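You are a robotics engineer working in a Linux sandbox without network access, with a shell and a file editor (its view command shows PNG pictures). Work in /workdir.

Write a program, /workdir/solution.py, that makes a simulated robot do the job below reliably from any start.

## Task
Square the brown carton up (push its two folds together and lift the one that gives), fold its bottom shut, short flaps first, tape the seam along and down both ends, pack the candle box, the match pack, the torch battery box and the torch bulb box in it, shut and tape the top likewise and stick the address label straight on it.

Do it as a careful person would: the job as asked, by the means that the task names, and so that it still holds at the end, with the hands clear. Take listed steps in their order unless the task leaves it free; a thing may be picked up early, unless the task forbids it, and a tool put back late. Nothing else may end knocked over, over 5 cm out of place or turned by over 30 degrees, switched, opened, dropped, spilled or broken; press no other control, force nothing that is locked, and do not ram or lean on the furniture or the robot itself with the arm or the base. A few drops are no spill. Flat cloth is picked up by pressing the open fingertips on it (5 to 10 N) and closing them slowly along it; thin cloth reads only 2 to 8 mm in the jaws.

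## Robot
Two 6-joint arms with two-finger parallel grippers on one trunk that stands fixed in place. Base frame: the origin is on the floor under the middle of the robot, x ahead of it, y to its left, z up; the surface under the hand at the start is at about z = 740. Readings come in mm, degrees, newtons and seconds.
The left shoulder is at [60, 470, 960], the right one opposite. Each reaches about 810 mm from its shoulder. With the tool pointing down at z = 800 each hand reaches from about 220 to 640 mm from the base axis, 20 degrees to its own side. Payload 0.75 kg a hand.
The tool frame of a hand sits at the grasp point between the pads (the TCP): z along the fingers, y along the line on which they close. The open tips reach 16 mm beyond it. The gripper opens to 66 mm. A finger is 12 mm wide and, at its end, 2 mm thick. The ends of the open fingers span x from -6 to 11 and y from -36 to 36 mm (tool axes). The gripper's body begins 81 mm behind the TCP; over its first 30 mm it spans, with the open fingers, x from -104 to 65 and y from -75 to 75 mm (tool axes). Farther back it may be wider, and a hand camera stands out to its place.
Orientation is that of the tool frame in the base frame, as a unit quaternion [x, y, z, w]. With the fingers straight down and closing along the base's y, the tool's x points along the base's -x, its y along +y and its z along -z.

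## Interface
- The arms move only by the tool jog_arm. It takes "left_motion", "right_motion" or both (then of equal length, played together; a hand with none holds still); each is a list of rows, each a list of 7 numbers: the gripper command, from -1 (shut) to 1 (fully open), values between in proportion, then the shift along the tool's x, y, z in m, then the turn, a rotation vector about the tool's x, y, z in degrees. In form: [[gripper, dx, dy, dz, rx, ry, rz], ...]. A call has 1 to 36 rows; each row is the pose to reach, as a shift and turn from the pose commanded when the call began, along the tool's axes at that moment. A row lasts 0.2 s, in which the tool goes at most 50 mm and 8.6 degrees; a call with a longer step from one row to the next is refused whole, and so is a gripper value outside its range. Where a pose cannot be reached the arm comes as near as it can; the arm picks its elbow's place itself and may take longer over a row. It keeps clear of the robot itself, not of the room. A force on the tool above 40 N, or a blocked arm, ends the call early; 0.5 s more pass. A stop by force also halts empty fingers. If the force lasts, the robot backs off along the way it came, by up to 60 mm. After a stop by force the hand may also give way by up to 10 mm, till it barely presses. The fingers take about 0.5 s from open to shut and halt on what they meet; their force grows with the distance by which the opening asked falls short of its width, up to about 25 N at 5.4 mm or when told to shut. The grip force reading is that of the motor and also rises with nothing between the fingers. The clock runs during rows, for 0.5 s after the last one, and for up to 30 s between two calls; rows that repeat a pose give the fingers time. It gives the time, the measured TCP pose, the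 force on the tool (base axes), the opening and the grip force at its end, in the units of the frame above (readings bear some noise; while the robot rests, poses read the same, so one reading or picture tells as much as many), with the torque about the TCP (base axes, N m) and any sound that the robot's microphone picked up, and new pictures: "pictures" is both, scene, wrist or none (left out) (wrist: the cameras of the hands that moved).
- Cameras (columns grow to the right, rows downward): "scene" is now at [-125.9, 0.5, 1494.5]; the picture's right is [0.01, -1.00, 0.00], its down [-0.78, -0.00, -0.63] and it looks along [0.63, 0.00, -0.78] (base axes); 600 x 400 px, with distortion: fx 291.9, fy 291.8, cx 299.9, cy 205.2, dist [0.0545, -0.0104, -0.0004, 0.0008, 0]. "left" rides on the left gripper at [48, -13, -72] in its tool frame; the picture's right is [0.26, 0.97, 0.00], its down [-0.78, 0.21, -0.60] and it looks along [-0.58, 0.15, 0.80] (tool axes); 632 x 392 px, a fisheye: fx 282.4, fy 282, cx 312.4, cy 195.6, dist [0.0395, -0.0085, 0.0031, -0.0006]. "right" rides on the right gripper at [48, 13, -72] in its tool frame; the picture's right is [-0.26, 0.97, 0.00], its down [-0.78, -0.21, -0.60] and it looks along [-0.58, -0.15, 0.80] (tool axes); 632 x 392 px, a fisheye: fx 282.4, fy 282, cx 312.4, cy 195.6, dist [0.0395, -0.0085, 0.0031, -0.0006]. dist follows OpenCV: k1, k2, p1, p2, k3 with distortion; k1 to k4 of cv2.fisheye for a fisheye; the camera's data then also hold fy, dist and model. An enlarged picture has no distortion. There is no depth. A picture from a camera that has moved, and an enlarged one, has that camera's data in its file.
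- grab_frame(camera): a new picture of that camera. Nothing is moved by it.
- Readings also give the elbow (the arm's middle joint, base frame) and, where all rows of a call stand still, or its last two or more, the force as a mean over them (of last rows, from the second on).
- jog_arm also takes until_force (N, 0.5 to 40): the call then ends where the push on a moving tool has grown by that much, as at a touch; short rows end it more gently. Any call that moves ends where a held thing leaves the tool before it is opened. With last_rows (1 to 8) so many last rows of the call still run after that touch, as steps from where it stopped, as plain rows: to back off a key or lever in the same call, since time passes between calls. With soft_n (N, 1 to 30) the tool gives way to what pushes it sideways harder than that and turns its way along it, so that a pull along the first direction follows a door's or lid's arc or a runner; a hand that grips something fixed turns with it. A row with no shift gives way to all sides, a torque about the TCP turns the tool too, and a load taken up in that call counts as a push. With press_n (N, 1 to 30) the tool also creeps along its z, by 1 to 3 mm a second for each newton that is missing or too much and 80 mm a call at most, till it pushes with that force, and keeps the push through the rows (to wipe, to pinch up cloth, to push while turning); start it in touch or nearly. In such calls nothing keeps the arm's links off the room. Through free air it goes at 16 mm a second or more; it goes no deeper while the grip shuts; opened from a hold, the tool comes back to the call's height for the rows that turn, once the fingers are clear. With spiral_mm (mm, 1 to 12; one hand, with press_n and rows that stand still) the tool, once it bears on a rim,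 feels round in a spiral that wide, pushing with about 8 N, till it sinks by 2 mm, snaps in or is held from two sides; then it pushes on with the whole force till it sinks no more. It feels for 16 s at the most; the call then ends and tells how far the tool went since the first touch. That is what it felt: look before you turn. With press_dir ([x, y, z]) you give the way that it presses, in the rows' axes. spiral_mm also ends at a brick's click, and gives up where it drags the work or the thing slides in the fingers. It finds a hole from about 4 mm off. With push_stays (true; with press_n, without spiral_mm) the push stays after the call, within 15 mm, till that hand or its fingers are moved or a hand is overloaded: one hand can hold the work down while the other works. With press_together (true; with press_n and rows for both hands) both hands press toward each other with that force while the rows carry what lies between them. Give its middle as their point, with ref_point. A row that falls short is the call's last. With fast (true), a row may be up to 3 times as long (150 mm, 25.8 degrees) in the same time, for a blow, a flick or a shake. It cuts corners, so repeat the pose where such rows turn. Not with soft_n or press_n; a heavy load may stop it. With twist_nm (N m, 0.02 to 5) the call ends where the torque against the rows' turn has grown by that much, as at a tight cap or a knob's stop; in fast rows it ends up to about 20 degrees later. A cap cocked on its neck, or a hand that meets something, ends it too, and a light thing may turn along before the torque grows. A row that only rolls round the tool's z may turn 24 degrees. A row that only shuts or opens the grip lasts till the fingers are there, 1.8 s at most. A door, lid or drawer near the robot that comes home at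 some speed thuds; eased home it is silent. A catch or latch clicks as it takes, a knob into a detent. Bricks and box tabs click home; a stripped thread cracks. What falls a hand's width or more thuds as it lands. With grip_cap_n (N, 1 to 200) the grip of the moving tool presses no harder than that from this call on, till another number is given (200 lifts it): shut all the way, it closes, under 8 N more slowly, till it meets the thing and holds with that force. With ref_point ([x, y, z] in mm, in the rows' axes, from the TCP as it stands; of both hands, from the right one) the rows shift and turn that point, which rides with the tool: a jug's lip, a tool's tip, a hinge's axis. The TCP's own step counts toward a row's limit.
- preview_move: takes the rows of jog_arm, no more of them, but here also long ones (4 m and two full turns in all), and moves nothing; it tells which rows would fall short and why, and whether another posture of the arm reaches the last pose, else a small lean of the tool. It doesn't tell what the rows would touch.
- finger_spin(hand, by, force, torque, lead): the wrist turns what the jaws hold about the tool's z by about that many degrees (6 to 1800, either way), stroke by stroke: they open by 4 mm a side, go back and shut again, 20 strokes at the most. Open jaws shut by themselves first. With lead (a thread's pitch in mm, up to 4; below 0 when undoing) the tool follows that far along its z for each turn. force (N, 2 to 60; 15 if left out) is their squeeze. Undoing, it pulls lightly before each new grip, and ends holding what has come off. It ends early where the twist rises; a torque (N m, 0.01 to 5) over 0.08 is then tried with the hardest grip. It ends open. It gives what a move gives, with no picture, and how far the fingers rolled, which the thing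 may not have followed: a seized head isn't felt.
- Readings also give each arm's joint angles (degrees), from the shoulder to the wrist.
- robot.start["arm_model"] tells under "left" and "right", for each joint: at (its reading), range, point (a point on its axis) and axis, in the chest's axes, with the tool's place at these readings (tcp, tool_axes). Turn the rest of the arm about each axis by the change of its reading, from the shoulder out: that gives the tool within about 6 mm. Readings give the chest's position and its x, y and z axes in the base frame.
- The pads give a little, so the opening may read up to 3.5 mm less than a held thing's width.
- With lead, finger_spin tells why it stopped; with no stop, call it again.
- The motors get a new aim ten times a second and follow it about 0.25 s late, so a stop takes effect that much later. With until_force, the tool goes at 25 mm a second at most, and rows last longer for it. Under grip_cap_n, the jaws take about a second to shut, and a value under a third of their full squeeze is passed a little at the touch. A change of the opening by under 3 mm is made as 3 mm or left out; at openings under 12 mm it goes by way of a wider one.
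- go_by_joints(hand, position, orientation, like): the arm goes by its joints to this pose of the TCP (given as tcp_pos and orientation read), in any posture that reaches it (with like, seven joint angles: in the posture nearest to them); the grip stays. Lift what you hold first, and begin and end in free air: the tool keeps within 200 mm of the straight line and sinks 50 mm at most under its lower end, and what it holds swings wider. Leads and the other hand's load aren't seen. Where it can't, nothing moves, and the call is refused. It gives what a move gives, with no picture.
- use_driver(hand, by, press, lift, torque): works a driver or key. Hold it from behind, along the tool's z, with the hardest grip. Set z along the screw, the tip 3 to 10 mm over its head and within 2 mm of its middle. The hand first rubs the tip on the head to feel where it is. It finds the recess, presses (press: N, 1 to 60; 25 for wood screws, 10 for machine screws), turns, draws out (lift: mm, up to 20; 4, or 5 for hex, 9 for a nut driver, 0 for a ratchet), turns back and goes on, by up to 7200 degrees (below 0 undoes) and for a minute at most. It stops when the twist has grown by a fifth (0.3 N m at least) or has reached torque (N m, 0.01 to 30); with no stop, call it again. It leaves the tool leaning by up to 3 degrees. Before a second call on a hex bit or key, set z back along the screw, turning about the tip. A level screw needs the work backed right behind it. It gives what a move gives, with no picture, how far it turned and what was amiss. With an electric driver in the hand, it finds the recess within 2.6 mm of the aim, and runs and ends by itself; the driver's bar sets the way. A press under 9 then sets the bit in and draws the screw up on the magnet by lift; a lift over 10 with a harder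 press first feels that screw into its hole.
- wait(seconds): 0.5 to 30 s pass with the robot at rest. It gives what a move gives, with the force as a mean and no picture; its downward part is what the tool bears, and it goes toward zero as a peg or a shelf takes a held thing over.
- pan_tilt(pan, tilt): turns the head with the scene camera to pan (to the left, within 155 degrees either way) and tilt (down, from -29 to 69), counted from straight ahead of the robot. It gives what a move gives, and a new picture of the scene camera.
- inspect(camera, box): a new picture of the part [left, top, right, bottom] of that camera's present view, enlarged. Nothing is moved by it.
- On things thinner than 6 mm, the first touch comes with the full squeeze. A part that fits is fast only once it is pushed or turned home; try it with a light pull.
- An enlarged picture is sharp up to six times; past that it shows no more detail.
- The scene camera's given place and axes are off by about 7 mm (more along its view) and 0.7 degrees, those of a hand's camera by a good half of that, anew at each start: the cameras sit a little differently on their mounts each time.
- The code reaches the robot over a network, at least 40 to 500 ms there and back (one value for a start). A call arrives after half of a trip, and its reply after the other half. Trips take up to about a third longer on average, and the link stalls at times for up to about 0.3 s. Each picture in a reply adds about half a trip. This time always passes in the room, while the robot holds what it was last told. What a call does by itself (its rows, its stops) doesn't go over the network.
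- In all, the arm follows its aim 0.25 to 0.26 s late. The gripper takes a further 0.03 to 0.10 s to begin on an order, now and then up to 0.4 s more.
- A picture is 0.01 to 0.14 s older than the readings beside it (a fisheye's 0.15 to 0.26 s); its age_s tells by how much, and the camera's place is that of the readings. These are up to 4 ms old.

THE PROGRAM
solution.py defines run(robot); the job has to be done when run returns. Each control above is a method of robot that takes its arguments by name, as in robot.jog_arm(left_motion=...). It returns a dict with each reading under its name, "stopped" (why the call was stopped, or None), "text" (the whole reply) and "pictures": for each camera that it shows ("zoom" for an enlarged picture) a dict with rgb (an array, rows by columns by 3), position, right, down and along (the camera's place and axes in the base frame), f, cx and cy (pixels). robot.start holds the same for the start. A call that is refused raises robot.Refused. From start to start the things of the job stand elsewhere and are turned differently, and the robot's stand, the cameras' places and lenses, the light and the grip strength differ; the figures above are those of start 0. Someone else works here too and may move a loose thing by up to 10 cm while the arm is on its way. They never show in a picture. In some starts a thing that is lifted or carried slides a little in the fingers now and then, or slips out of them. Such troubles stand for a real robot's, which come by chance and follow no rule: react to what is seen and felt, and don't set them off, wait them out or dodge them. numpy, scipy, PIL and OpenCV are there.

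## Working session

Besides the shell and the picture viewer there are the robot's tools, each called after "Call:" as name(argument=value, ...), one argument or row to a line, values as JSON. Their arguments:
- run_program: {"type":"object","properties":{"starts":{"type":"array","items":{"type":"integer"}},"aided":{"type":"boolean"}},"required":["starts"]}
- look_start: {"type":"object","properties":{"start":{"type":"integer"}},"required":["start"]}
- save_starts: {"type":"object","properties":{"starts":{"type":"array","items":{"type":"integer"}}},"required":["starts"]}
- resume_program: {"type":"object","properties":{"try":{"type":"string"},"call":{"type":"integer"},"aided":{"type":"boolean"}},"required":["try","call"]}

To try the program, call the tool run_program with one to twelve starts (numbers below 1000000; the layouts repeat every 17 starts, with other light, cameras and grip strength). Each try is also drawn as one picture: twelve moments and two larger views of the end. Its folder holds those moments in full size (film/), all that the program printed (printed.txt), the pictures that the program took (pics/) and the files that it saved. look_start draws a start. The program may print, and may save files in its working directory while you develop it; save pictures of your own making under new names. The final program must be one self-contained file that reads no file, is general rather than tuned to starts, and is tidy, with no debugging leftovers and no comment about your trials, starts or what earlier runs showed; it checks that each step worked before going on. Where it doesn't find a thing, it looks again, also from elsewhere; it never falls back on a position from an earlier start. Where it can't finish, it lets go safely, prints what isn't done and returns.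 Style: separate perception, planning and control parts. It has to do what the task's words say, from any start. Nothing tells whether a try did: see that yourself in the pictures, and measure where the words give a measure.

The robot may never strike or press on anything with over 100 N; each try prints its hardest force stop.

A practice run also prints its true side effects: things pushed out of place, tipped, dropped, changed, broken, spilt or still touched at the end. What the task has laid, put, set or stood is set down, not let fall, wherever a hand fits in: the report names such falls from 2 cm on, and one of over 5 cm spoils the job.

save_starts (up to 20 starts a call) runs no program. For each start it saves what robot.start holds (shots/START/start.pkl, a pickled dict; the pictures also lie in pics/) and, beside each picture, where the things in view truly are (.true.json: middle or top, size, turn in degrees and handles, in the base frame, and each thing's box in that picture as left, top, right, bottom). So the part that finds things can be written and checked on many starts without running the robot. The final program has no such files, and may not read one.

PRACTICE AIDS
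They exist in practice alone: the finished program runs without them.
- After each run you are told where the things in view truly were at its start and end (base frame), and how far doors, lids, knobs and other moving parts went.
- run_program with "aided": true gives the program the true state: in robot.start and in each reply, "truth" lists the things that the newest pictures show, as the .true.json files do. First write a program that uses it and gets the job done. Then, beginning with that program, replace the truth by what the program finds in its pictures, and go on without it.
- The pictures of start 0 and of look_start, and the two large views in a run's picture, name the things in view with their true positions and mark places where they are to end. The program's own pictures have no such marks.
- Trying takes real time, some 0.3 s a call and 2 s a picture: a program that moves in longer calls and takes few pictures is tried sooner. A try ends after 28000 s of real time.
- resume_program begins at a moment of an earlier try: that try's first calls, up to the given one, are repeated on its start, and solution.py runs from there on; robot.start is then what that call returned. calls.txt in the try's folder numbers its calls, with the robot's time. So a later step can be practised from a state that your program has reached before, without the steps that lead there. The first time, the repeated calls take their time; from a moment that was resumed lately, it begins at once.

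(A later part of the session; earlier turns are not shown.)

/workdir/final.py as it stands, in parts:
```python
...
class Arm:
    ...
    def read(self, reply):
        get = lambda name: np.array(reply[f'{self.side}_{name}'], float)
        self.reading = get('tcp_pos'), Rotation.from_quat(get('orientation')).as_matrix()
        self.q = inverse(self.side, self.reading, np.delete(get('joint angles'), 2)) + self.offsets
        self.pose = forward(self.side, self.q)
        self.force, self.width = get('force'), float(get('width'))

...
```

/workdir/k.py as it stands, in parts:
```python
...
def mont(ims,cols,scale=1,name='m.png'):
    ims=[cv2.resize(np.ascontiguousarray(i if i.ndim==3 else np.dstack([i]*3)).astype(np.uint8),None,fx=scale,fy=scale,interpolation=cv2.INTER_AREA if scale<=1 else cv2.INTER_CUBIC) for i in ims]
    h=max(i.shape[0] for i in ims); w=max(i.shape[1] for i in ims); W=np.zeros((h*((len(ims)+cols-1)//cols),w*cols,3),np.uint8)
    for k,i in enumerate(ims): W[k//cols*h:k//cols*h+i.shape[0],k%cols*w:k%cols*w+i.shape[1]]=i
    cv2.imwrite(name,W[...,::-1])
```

Call:
run_program(
  starts=[78,75],
  aided=true,
)

```text
start 78: the program ran to its end; ended at 750 s after 492 calls; force stops 0; side effects: none; picture: runs/125_start78/film.png
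truly, at the start (base frame, mm): brown carton middle [394.0, -195.0, 742.0], turned -96.0 degrees; candle box middle [416.0, 52.0, 758.0], turned -49.0 degrees; brown carton inside top [349.0, -190.0, 823.0], turned -96.0 degrees; match pack middle [328.0, 184.0, 755.0], turned 82.0 degrees; torch battery box middle [498.0, 296.0, 755.0], turned -171.0 degrees; torch bulb box middle [551.0, 32.0, 757.0], turned 94.0 degrees; address label middle [558.0, 154.0, 815.0], turned -82.0 degrees; brown carton left wall middle [398.0, -160.0, 748.0], turned to 2.0 degrees (shut 90.0, open 0.0); brown carton left bottom flap middle [311.0, -151.0, 748.0], turned to 0.0 degrees (shut 90.0, open 0.0); brown carton front bottom flap middle [303.0, -185.0, 742.0], turned to 0.0 degrees (shut 90.0, open 0.0); brown carton left top flap middle [484.0, -170.0, 748.0], turned to 0.0 degrees (shut 90.0, open 0.0); brown carton front top flap middle [484.0, -205.0, 742.0], turned to 0.0 degrees (shut 90.0, open 0.0); brown carton back wall middle [376.0, -354.0, 751.0], turned to 178.0 degrees (shut 90.0, open 0.0); brown carton back bottom flap middle [285.0, -344.0, 751.0], turned to 0.0 degrees (shut 90.0, open 0.0); brown carton back top flap middle [467.0, -364.0, 751.0], turned to 0.0 degrees (shut 90.0, open 0.0); label feeder middle [584.0, 158.0, 777.0], turned -82.0 degrees
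truly, at the end (base frame, mm): brown carton middle [309.0, -249.0, 871.0], turned -41.0 degrees; candle box middle [326.0, 375.0, 758.0], turned 100.0 degrees; brown carton inside top [362.0, -187.0, 916.0], turned -41.0 degrees; match pack middle [328.0, 184.0, 755.0], turned 82.0 degrees; torch battery box middle [498.0, 296.0, 755.0], turned -171.0 degrees; torch bulb box middle [551.0, 32.0, 757.0], turned 94.0 degrees; address label middle [558.0, 154.0, 815.0], turned -82.0 degrees; red tape gun middle [449.0, -587.0, 769.0], turned -14.0 degrees; brown carton right bottom flap middle [424.0, -237.0, 915.0], turned to 94.5 degrees (shut 90.0, open 0.0); brown carton front bottom flap middle [335.0, -218.0, 922.0], turned to 90.1 degrees (shut 90.0, open 0.0); brown carton right wall middle [453.0, -265.0, 871.0], turned to 87.7 degrees (shut 90.0, open 0.0); brown carton front top flap middle [310.0, -248.0, 780.0], turned to 1.5 degrees (shut 90.0, open 0.0); brown carton right top flap middle [453.0, -265.0, 784.0], turned to 0.0 degrees (shut 90.0, open 0.0); brown carton back bottom flap middle [394.0, -159.0, 922.0], turned to 90.4 degrees (shut 90.0, open 0.0); brown carton left bottom flap middle [306.0, -140.0, 918.0], turned to 90.7 degrees (shut 90.0, open 0.0); label feeder middle [584.0, 158.0, 777.0], turned -82.0 degrees
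truly, parts that move: brown carton left wall turns from 90 (shut) to 0 (open) degrees: 2 at the start, 2 to 135 on the way, 87.7 at the end; brown carton left bottom flap turns from 90 (shut) to 0 (open) degrees: 0 at the start, 0 to 152 on the way, 90.7 at the end; brown carton front bottom flap turns from 90 (shut) to 0 (open) degrees: 0 at the start, -5.9 to 90.3 on the way, 90.1 at the end; brown carton left top flap turns from 90 (shut) to 0 (open) degrees: 0 at the start, 0 to 0 on the way, -0 at the end; brown carton front top flap turns from 90 (shut) to 0 (open) degrees: 0 at the start, 0 to 3.6 on the way, 1.5 at the end; brown carton back wall turns from 90 (shut) to 0 (open) degrees: 178 at the start, 45 to 178 on the way, 92.3 at the end; brown carton back bottom flap turns from 90 (shut) to 0 (open) degrees: 0 at the start, -8.4 to 90.4 on the way, 90.4 at the end; brown carton back top flap turns from 90 (shut) to 0 (open) degrees: 0 at the start, -0.3 to 2.7 on the way, 1.1 at the end
Trying the step lay_strip again because the tape has gaps.

start 75: the program ran to its end; ended at 780 s after 414 calls; force stops 0; side effects: none; picture: runs/125_start75/film.png
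truly, at the start (base frame, mm): brown carton middle [330.0, -265.0, 742.0], turned -90.0 degrees; candle box middle [289.0, 45.0, 758.0], turned -2.0 degrees; brown carton inside top [285.0, -265.0, 823.0], turned -90.0 degrees; match pack middle [525.0, -58.0, 755.0], turned 92.0 degrees; torch battery box middle [397.0, 58.0, 755.0], turned -83.0 degrees; torch bulb box middle [463.0, 220.0, 757.0], turned -5.0 degrees; address label middle [541.0, 89.0, 815.0], turned -95.0 degrees; brown carton back top flap middle [420.0, -426.0, 751.0], turned to 0.0 degrees (shut 90.0, open 0.0); brown carton back wall middle [328.0, -425.0, 751.0], turned to 178.0 degrees (shut 90.0, open 0.0); brown carton front top flap middle [421.0, -266.0, 742.0], turned to 0.0 degrees (shut 90.0, open 0.0); brown carton left top flap middle [417.0, -231.0, 748.0], turned to 0.0 degrees (shut 90.0, open 0.0); brown carton back bottom flap middle [237.0, -425.0, 751.0], turned to 0.0 degrees (shut 90.0, open 0.0); red tape gun middle [442.0, -627.0, 769.0], turned -6.0 degrees; brown carton left wall middle [330.0, -230.0, 748.0], turned to 2.0 degrees (shut 90.0, open 0.0); label feeder middle [566.0, 87.0, 777.0], turned -95.0 degrees; brown carton front bottom flap middle [238.0, -265.0, 742.0], turned to 0.0 degrees (shut 90.0, open 0.0)
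truly, at the end (base frame, mm): brown carton middle [305.0, -248.0, 871.0], turned -40.0 degrees; candle box middle [298.0, 342.0, 758.0], turned 92.0 degrees; brown carton inside top [358.0, -185.0, 916.0], turned -40.0 degrees; match pack middle [439.0, 321.0, 755.0], turned -81.0 degrees; torch battery box middle [538.0, 321.0, 755.0], turned 103.0 degrees; torch bulb box middle [463.0, 220.0, 757.0], turned -5.0 degrees; address label middle [541.0, 89.0, 815.0], turned -95.0 degrees; brown carton right bottom flap middle [418.0, -235.0, 915.0], turned to 94.2 degrees (shut 90.0, open 0.0); red tape gun middle [451.0, -627.0, 769.0], turned -8.0 degrees; brown carton front bottom flap middle [331.0, -217.0, 922.0], turned to 90.3 degrees (shut 90.0, open 0.0); brown carton right wall middle [449.0, -262.0, 871.0], turned to 88.3 degrees (shut 90.0, open 0.0); brown carton right top flap middle [448.0, -262.0, 784.0], turned to 0.0 degrees (shut 90.0, open 0.0); brown carton front top flap middle [306.0, -246.0, 780.0], turned to 2.0 degrees (shut 90.0, open 0.0); brown carton back bottom flap middle [388.0, -157.0, 922.0], turned to 90.4 degrees (shut 90.0, open 0.0); brown carton left bottom flap middle [301.0, -138.0, 917.0], turned to 92.2 degrees (shut 90.0, open 0.0); brown carton back wall middle [414.0, -126.0, 871.0], turned to 91.7 degrees (shut 90.0, open 0.0)
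truly, parts that move: brown carton back top flap turns from 90 (shut) to 0 (open) degrees: 0 at the start, 0 to 4.2 on the way, 0.8 at the end; brown carton back wall turns from 90 (shut) to 0 (open) degrees: 178 at the start, 45 to 178 on the way, 91.7 at the end; brown carton front top flap turns from 90 (shut) to 0 (open) degrees: 0 at the start, 0 to 4 on the way, 2 at the end; brown carton left top flap turns from 90 (shut) to 0 (open) degrees: 0 at the start, 0 to 0 on the way, 0 at the end; brown carton back bottom flap turns from 90 (shut) to 0 (open) degrees: 0 at the start, -9.1 to 90.5 on the way, 90.4 at the end; brown carton left wall turns from 90 (shut) to 0 (open) degrees: 2 at the start, 2 to 135 on the way, 88.3 at the end; brown carton front bottom flap turns from 90 (shut) to 0 (open) degrees: 0 at the start, -3 to 90.4 on the way, 90.3 at the end; brown carton left bottom flap turns from 90 (shut) to 0 (open) degrees: 0 at the start, 0 to 154.2 on the way, 92.2 at the end
```

```bash
cd /workdir && grep -n "close_long_flaps" runs/125_start78/log.txt; awk '/close_long_flaps/{f=1} f' runs/125_start78/log.txt | cut -c1-150 | head -150
```

```text
117:== close_long_flaps @283
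== close_long_flaps @283
   #286 see tape gun (450,-587,-19) q0.68 0.03 | (446,-596,769) -19.0 t0
[-22.1  12.9 145.6 165.8  21.1   8.2]
#292 gun r p(408,-595,767) e(1,-2,1) F(-4,1,5) w21.9
#295 gun r p(562,-360,1148) e(0,-9,4) F(-13,1,-11) w21.7
[ -2.5  12.4  70.5  43.8  72.6 -51.7]
   #296 see carton (366,-190,-40,2,88,88,90,90,5) q0.98 0.01 | bbf=90; bw=92; carton (310,-254,871) y-41 t90; fbf=90; lbf=90; lw=87; gun (570,-370,110
#297 lean 18 l p(327,-151,939) e(-2,1,0) F(-2,0,20) w49.4
   #300 see tape gun (-183,-5,53) q0.81 0.11 | (590,-378,1010) 122.0 t99
   roll -131 -72 40 -> -125.2 -63.3 y 1.3 (-12,-1,-5) w 22.2
   roll -129 -69 40 -> -123.8 -62.3 y 0.7 (21,-5,-6) w 22.4
   roll -128 -57 40 -> -122.9 -48.8 y 1.3 (7,-4,-11) w 22.4
   roll -127 -44 40 -> -121.4 -35.5 y 0.1 (6,-4,-11) w 22.6
   roll -125 -30 40 -> -121.0 -21.1 y 0.5 (8,-4,-10) w 22.8
   roll -125 -16 40 -> -120.7 -8.7 y 0.2 (8,-4,-10) w 22.8
   roll -125 -7 40 -> -120.6 0.1 y -0.3 (8,-4,-10) w 22.8
   roll -125 -4 40 -> -120.1 3.1 y -0.8 (9,-4,-11) w 22.8
   roll -125 -1 40 -> -120.3 7.6 y -0.3 (7,-4,-9) w 22.8
   roll -125 2 40 -> -113.4 17.6 y 2.3 (6,-3,-6) w 22.6
   roll -104 18 40 -> -93.9 22.7 y -0.9 (19,-2,-2) w 21.9
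   roll -107 23 32 -> -100.0 22.6 y -4.6 (18,-1,-1) w 21.9
   roll -106 23 20 -> -98.5 19.6 y -4.6 (14,1,-1) w 21.9
   roll -106 20 6 -> -93.8 14.6 y -3.6 (14,3,2) w 21.9
   roll -74 15 4 -> -88.0 11.8 y -9.4 (11,1,5) w 21.7
   roll -55 15 2 -> -66.2 11.6 y -3.5 (10,4,4) w 21.7
   roll -35 15 0 -> -43.0 11.8 y -0.1 (9,3,4) w 21.7
   roll -26 15 -1 -> -33.2 11.8 y 0.6 (9,4,3) w 21.7
   roll -10 15 -2 -> -15.7 12.2 y 0.8 (10,5,5) w 21.7
   roll 7 15 -3 -> 4.6 12.0 y 1.5 (9,6,3) w 21.7
   roll 23 15 -4 -> 22.7 12.1 y 1.9 (8,6,4) w 21.7
   roll 40 15 -5 -> 42.1 12.4 y 1.4 (7,7,0) w 21.7
      press 7 6.2 (408,-154,930) (2,0,6) (2,-2,5)
#347 lean 16 l p(408,-137,938) e(1,2,0) F(5,-6,16) w0.0
   roll 61 15 -7 -> 66.3 12.1 y 0.2 (6,7,3) w 21.7
   roll 81 15 -8 -> 88.6 12.4 y -0.7 (-2,-7,-6) w 21.7
   roll 100 15 -10 -> 110.2 12.8 y 0.1 (-2,-7,-5) w 21.7
   roll 130 -7 -70 -> 126.6 -5.6 y -1.2 (-1,-10,-4) w 22.0
   roll 130 -11 -70 -> 126.3 -7.4 y -0.9 (-4,-2,-2) w 22.2
   roll 130 -27 -70 -> 126.7 -22.6 y 0.7 (-5,4,1) w 22.2
   roll 130 -42 -67 -> 124.8 -37.9 y 2.1 (-6,17,-6) w 22.4
   roll 130 -55 -63 -> 122.7 -50.2 y 2.3 (-6,17,-8) w 22.6
   roll 130 -67 -58 -> 121.6 -63.0 y 1.6 (-5,15,-8) w 22.6
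   roll 130 -67 -49 -> 119.2 -62.2 y 1.0 (-3,14,-7) w 22.6
   roll 130 -67 -40 -> 122.4 -57.9 y 3.9 (-5,16,-3) w 22.6
   #377 see carton (368,-188,-40,2,88,88,90,90,3) q0.99 0.01 | bbf=90; bw=92; carton (310,-251,871) y-41 t90; fbf=90; lbf=90; gun (566,-373,1098) y137
gaps None 0.24074074074074073 1.0
OOPS #378 the tape has gaps < lay_strip:2417 < attempt:2578
   #379 [oops] bbf=90; bw=92; carton (310,-251,871) y-41 t90; fbf=90; lbf=90; gun (566,-373,1098) y136 t91; rbf=94; rw=87
   #380 see carton (368,-188,-40,2,88,88,90,90,3) q0.99 0.01 | bbf=90; bw=92; carton (310,-251,871) y-41 t90; fbf=90; lbf=90; gun (566,-373,1098) y136
      press 9 7.6 (328,-153,927) (1,0,7) (1,-3,7)
#394 lean 14 l p(322,-142,939) e(0,2,0) F(2,-7,14) w0.0
   #395 see carton (367,-188,-40,2,88,88,90,90,3) q0.99 0.01 | bbf=90; btf=0; bw=92; carton (310,-251,871) y-41 t90; fbf=90; lbf=90; lw=87; gun (566,-
#396 lean 18 l p(321,-141,939) e(-1,2,0) F(2,-8,18) w0.0
   #399 see tape gun (-187,-5,53) q0.77 0.11 | (588,-381,1008) 137.0 t91
   roll -129 -72 40 -> -122.9 -61.9 y 1.6 (-13,-1,-6) w 22.2
   roll -127 -69 40 -> -121.2 -60.8 y 1.5 (22,-5,-6) w 22.6
   roll -125 -57 40 -> -120.0 -48.5 y 1.2 (10,-4,-9) w 22.6
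   roll -124 -44 40 -> -119.5 -37.3 y 0.8 (7,-3,-11) w 22.8
   roll -124 -30 40 -> -118.5 -23.3 y 0.1 (7,-4,-10) w 22.8
   roll -123 -16 40 -> -118.6 -9.0 y -0.5 (7,-3,-10) w 22.8
   roll -123 -7 40 -> -118.1 1.1 y -0.7 (8,-4,-10) w 22.8
   roll -123 -4 40 -> -117.5 4.1 y 0.1 (4,-4,-9) w 22.8
   roll -123 -1 40 -> -117.0 7.5 y 0.3 (7,-4,-10) w 22.8
   roll -123 2 40 -> -110.8 16.6 y 2.7 (8,-3,-6) w 22.6
   roll -102 17 40 -> -91.3 21.3 y -0.4 (20,-2,-1) w 21.9
   roll -105 21 32 -> -98.3 20.8 y -5.1 (18,-1,0) w 21.9
   roll -104 21 20 -> -96.9 17.7 y -5.4 (16,0,0) w 21.9
   roll -104 18 6 -> -92.5 13.0 y -3.7 (13,2,0) w 21.9
   roll -76 13 4 -> -89.9 11.6 y -8.9 (10,2,7) w 21.9
   roll -59 13 3 -> -71.5 11.6 y -2.1 (10,2,6) w 21.9
   roll -42 13 2 -> -54.6 11.4 y -1.0 (9,4,6) w 21.9
   roll -25 13 0 -> -34.3 11.5 y 1.2 (9,3,5) w 21.9
   roll -16 13 -1 -> -21.6 11.8 y 0.6 (9,5,4) w 21.9
   roll 3 13 -2 -> -1.8 11.7 y 1.1 (9,5,5) w 21.9
   roll 21 13 -4 -> 19.8 11.9 y 1.4 (8,6,4) w 21.9
   roll 40 13 -5 -> 40.6 12.1 y 0.6 (6,6,3) w 21.9
      press 8 6.6 (409,-151,930) (1,1,8) (-5,7,7)
#450 lean 16 l p(408,-134,938) e(0,2,0) F(1,-1,16) w0.0
   roll 61 13 -7 -> 63.1 12.3 y -0.2 (2,-1,0) w 21.9
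   roll 80 13 -8 -> 88.7 12.2 y 0.8 (-2,-3,-5) w 21.9
   roll 100 13 -10 -> 109.7 12.6 y -0.1 (-3,-6,-5) w 21.9
   roll 133 -7 -70 -> 129.6 -5.3 y 0.1 (-1,-8,-3) w 22.0
   roll 133 -11 -70 -> 129.1 -8.7 y 0.2 (-4,0,-2) w 22.2
   roll 133 -27 -70 -> 128.5 -20.9 y 0.3 (-4,3,-1) w 22.2
   roll 133 -42 -67 -> 126.6 -38.0 y 2.1 (-7,16,-8) w 22.6
   roll 133 -55 -63 -> 124.6 -49.2 y 0.8 (-6,18,-6) w 22.6
   roll 133 -67 -58 -> 123.2 -62.3 y 0.9 (-4,15,-8) w 22.6
   roll 133 -67 -49 -> 120.8 -60.4 y 2.0 (-3,14,-6) w 22.6
   roll 133 -67 -40 -> 125.7 -56.5 y 3.9 (-4,15,-3) w 22.8
   #478 see carton (366,-185,-40,2,88,88,90,90,2) q0.98 0.01 | bbf=90; bw=92; carton (309,-249,871) y-41 t90; fbf=90; lbf=90; gun (570,-370,1101) y135
gaps None 0.0 1.0
gaps left 0.0 1.0
#483 laid r p(405,-588,770) e(4,1,3) F(-6,1,9) w21.9
   #486 see tape gun (453,-578,-14) q0.78 0.03 | (449,-587,769) -14.0 t0
  settle right (8,-2,0,-7,-3,2)
gaps right 0.0 1.0
== shut_and_tape @492
ALL DONE
```

```bash
cd /workdir && ls runs/125_start78/*.jpg | tr '\n' ' '; cat k.py | head -40; cat pv.py
```

```text
runs/125_start78/s0041.jpg runs/125_start78/s0044.jpg runs/125_start78/s0048.jpg runs/125_start78/s0051.jpg runs/125_start78/s0054.jpg runs/125_start78/s0057.jpg runs/125_start78/s0059.jpg runs/125_start78/s0074.jpg runs/125_start78/s0075.jpg runs/125_start78/s0077.jpg runs/125_start78/s0090.jpg runs/125_start78/s0094.jpg runs/125_start78/s0118.jpg runs/125_start78/s0120.jpg runs/125_start78/s0136.jpg runs/125_start78/s0138.jpg runs/125_start78/s0145.jpg runs/125_start78/s0147.jpg runs/125_start78/s0157.jpg runs/125_start78/s0169.jpg runs/125_start78/s0177.jpg runs/125_start78/s0201.jpg runs/125_start78/s0205.jpg runs/125_start78/s0219.jpg runs/125_start78/s0226.jpg runs/125_start78/s0250.jpg runs/125_start78/s0273.jpg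 runs/125_start78/s0283.jpg runs/125_start78/s0286.jpg runs/125_start78/s0296.jpg runs/125_start78/s0300.jpg runs/125_start78/s0377.jpg runs/125_start78/s0378.jpg runs/125_start78/s0379.jpg runs/125_start78/s0380.jpg runs/125_start78/s0395.jpg runs/125_start78/s0399.jpg runs/125_start78/s0478.jpg runs/125_start78/s0479.jpg runs/125_start78/s0480.jpg runs/125_start78/s0486.jpg runs/125_start78/s0491.jpg import glob
for f in sorted(glob.glob('/workdir/src/*.py')): exec(open(f).read())
np.set_printoptions(precision=1, suppress=True, linewidth=200)
def ok(side,pose,flip=False):
    q=postures(side,pose)[flip]; d=np.linalg.norm(pose[0]-HAND*pose[1][:,2]-SHOULDER[side])
    return round(min(margin(q),(598-d))), q.round().astype(int)
import pickle
def mont(ims,cols,scale=1,name='m.png'):
    ims=[cv2.resize(np.ascontiguousarray(i if i.ndim==3 else np.dstack([i]*3)).astype(np.uint8),None,fx=scale,fy=scale,interpolation=cv2.INTER_AREA if scale<=1 else cv2.INTER_CUBIC) for i in ims]
    h=max(i.shape[0] for i in ims); w=max(i.shape[1] for i in ims); W=np.zeros((h*((len(ims)+cols-1)//cols),w*cols,3),np.uint8)
    for k,i in enumerate(ims): W[k//cols*h:k//cols*h+i.shape[0],k%cols*w:k%cols*w+i.shape[1]]=i
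    cv2.imwrite(name,W[...,::-1])
exec(open('k.py').read())
import os,sys
ims=[]
for a in sys.argv[3:]:
    r,rng=a.split(':'); fs=sorted(glob.glob('runs/%s/pics/*zoom.png'%r.replace('_','_start')),key=lambda f:int(os.path.basename(f).split('_')[0]))
    for part in rng.split(','):
        lo,hi=(part.split('..')*2)[:2]
        for k in range(int(lo),int(hi)+1):
            im=cv2.resize(cv2.imread(fs[k]),(600,400))[...,::-1].copy(); im=np.uint8(np.clip(im*(180/np.percentile(im,97)),0,255))
            cv2.putText(im,'%s:%d #%s'%(r[4:],k%len(fs),os.path.basename(fs[k]).split('_')[0]),(5,36),0,1.2,(255,255,255),3); ims.append(im)
mont(ims,int(sys.argv[1]),float(sys.argv[2]))
```

```bash
cd /workdir && awk '/close_long_flaps/{f=1} f' runs/125_start75/log.txt | cut -c1-110 | head -60; grep -n "def giving" -A14 src/10_arm.py; grep -n "def trailing" -A14 src/10_arm.py
```

```text
== close_long_flaps @307
   #309 see tape gun (441,-629,-6) q0.88 0.02 | (442,-627,769) -6.0 t0
[-36.8  15.4 140.4 124.9  23.4  30.2]
#314 gun r p(403,-645,767) e(3,-1,1) F(-3,1,4) w22.0
#317 gun r p(553,-358,1150) e(-1,-6,7) F(-12,1,-10) w21.7
[ -2.3  10.4  72.9  43.9  71.9 -51.6]
   #318 see carton (361,-190,-41,1,88,88,90,90,5) q0.99 0.01 | bbf=90; bw=91; carton (305,-249,871) y-40 t90; 
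#319 lean 18 l p(323,-148,942) e(-1,2,0) F(1,-1,20) w49.3
   #321 see tape gun (-179,-4,53) q0.89 0.06 | (587,-374,1013) 123.0 t98
   roll -131 -72 40 -> -122.3 -63.0 y 1.9 (-11,-1,-5) w 22.8
   roll -126 -69 40 -> -120.2 -62.3 y 1.5 (22,-5,-6) w 22.8
   roll -124 -57 40 -> -120.5 -51.5 y 1.9 (7,-3,-10) w 23.1
   roll -124 -44 40 -> -120.3 -39.7 y 0.3 (9,-3,-11) w 23.1
   roll -124 -30 40 -> -120.2 -24.9 y -0.5 (8,-4,-10) w 23.1
   roll -124 -16 40 -> -119.9 -10.8 y -0.4 (8,-4,-11) w 23.1
   roll -124 -7 40 -> -120.0 -1.8 y -0.4 (9,-4,-11) w 23.1
   roll -124 -4 40 -> -120.3 0.7 y -0.2 (8,-4,-10) w 23.1
   roll -124 -1 40 -> -120.0 3.7 y -0.1 (8,-4,-11) w 23.1
   roll -124 2 40 -> -119.9 7.0 y -0.4 (8,-5,-10) w 23.1
   roll -124 5 40 -> -112.8 18.5 y 1.9 (7,-3,-6) w 22.8
   roll -103 19 40 -> -94.9 20.8 y -1.3 (20,-2,-2) w 21.7
   roll -105 21 32 -> -99.4 18.8 y -4.6 (17,-1,-1) w 21.7
   roll -104 19 20 -> -99.6 14.3 y -5.0 (15,-1,0) w 21.7
   roll -103 14 6 -> -92.9 12.7 y -1.3 (12,2,3) w 21.7
   roll -73 13 4 -> -89.7 11.9 y -7.3 (9,1,8) w 22.0
   roll -54 13 2 -> -67.9 12.1 y -2.2 (4,1,3) w 22.0
   roll -35 13 0 -> -45.0 12.5 y 0.0 (10,4,5) w 22.0
   roll -28 13 -1 -> -37.1 12.5 y 0.4 (9,5,6) w 22.0
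   roll -11 13 -2 -> -18.4 12.6 y 0.9 (8,3,5) w 22.0
   roll 6 13 -3 -> 0.4 12.8 y 1.4 (8,4,6) w 22.0
   roll 23 13 -4 -> 20.4 12.8 y 1.4 (5,4,2) w 22.0
   roll 40 13 -5 -> 39.7 12.6 y 1.2 (7,7,5) w 22.0
      press 8 7.6 (402,-154,930) (1,0,8) (-4,3,8)
#370 lean 16 l p(403,-137,937) e(2,2,0) F(4,-5,18) w0.0
   roll 55 13 -6 -> 55.5 12.8 y -1.1 (4,2,1) w 22.0
   roll 70 13 -8 -> 73.0 12.9 y 0.2 (-4,-5,-4) w 22.0
   roll 85 13 -9 -> 91.5 13.0 y 0.6 (-2,-6,-5) w 22.0
   roll 100 13 -10 -> 107.9 12.9 y 0.4 (-1,-8,-4) w 22.0
   roll 131 -7 -70 -> 123.5 -3.2 y 0.1 (0,-10,-3) w 23.1
   roll 131 -11 -70 -> 123.2 -6.7 y 0.9 (-4,6,-1) w 23.1
   roll 131 -27 -70 -> 123.4 -22.1 y 1.0 (-4,3,1) w 23.1
   roll 131 -42 -67 -> 122.5 -37.1 y 0.2 (-6,17,-7) w 23.1
   roll 131 -55 -63 -> 121.2 -48.3 y 0.5 (-6,17,-8) w 23.1
   roll 131 -67 -58 -> 120.0 -61.3 y 1.0 (-4,15,-8) w 23.1
   roll 131 -67 -49 -> 117.7 -60.0 y 0.8 (-3,16,-6) w 23.1
   roll 131 -67 -40 -> 125.3 -57.5 y 3.3 (-6,15,-3) w 23.1
   #401 see carton (362,-188,-41,1,88,88,90,90,2) q0.98 0.01 | bbf=90; btf=0; bw=91; carton (305,-248,871) y-4
gaps None 0.0 1.0
gaps left 0.0 1.0
#406 laid r p(404,-640,768) e(3,2,1) F(-5,2,4) w21.7
   #409 see tape gun (451,-628,-9) q0.88 0.03 | (451,-627,769) -8.0 t0
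gaps right 0.0 1.0
== shut_and_tape @414
ALL DONE
88:def giving(side, q, force, offset):
89-    """How far the command must lead the joints for a point of the tool to push with a force."""
90-    def point(angles):
91-        p, R = forward(side, angles)
92-        return p + R @ offset
93-    levers = np.array([point(q + nudge) - point(q) for nudge in np.eye(6) * .01]) / np.radians(.01)
94-    return np.degrees(levers @ force / 1000 / STIFFNESS)
95-
79:def trailing(q, sliding):
80-    """How far the joints trail their command, from friction (sliding: -1 to 1 a joint) and gravity."""
81-    elbow = UPPER_ARM * sin(q[1] + CRANK)
82-    load = (2.26 * elbow + 1.35 * FOREARM * sin(q[1] + q[2])
83-            + 90 * (sin(q[1] + q[2]) * cos(q[4]) + cos(q[1] + q[2]) * sin(q[4]) * cos(q[3]))) / 1000
84-    friction = vec(.17, .25 + .7 * abs(load), .45, .18, .2, .17)
85-    return sliding * friction + vec(0, -1.23 * load, -.5, 0, 0, 0)
86-
87-
88-def giving(side, q, force, offset):
89-    """How far the command must lead the joints for a point of the tool to push with a force."""
90-    def point(angles):
91-        p, R = forward(side, angles)
92-        return p + R @ offset
93-    levers = np.array([point(q + nudge) - point(q) for nudge in np.eye(6) * .01]) / np.radians(.01)
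```

```bash
cd /workdir && python3 -c "
exec(open('k.py').read())
ims=[cv2.imread('runs/125_start78/s%04d.jpg'%k)[...,::-1] for k in (378,479)]
print([i.shape for i in ims])
mont(ims,2,1)"
```

```text
[(396, 600, 3), (396, 600, 3)]
```

View /workdir/m.png

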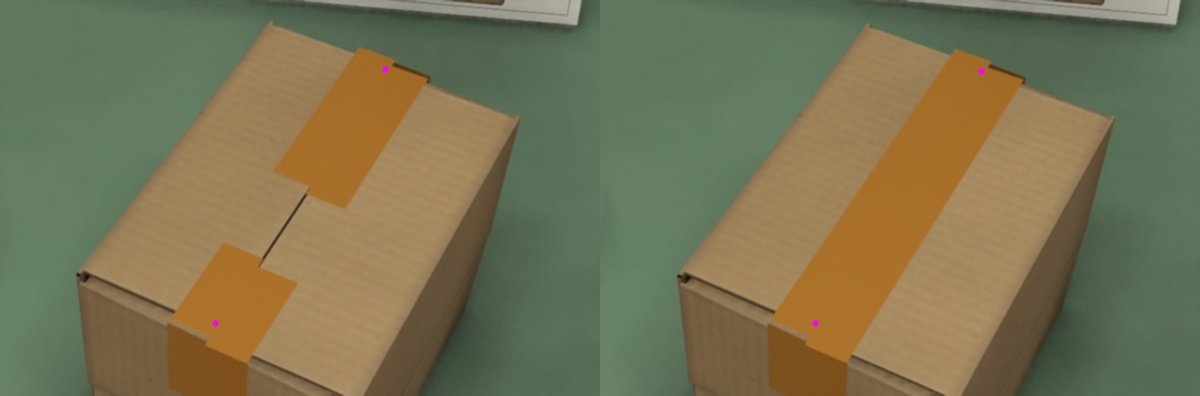

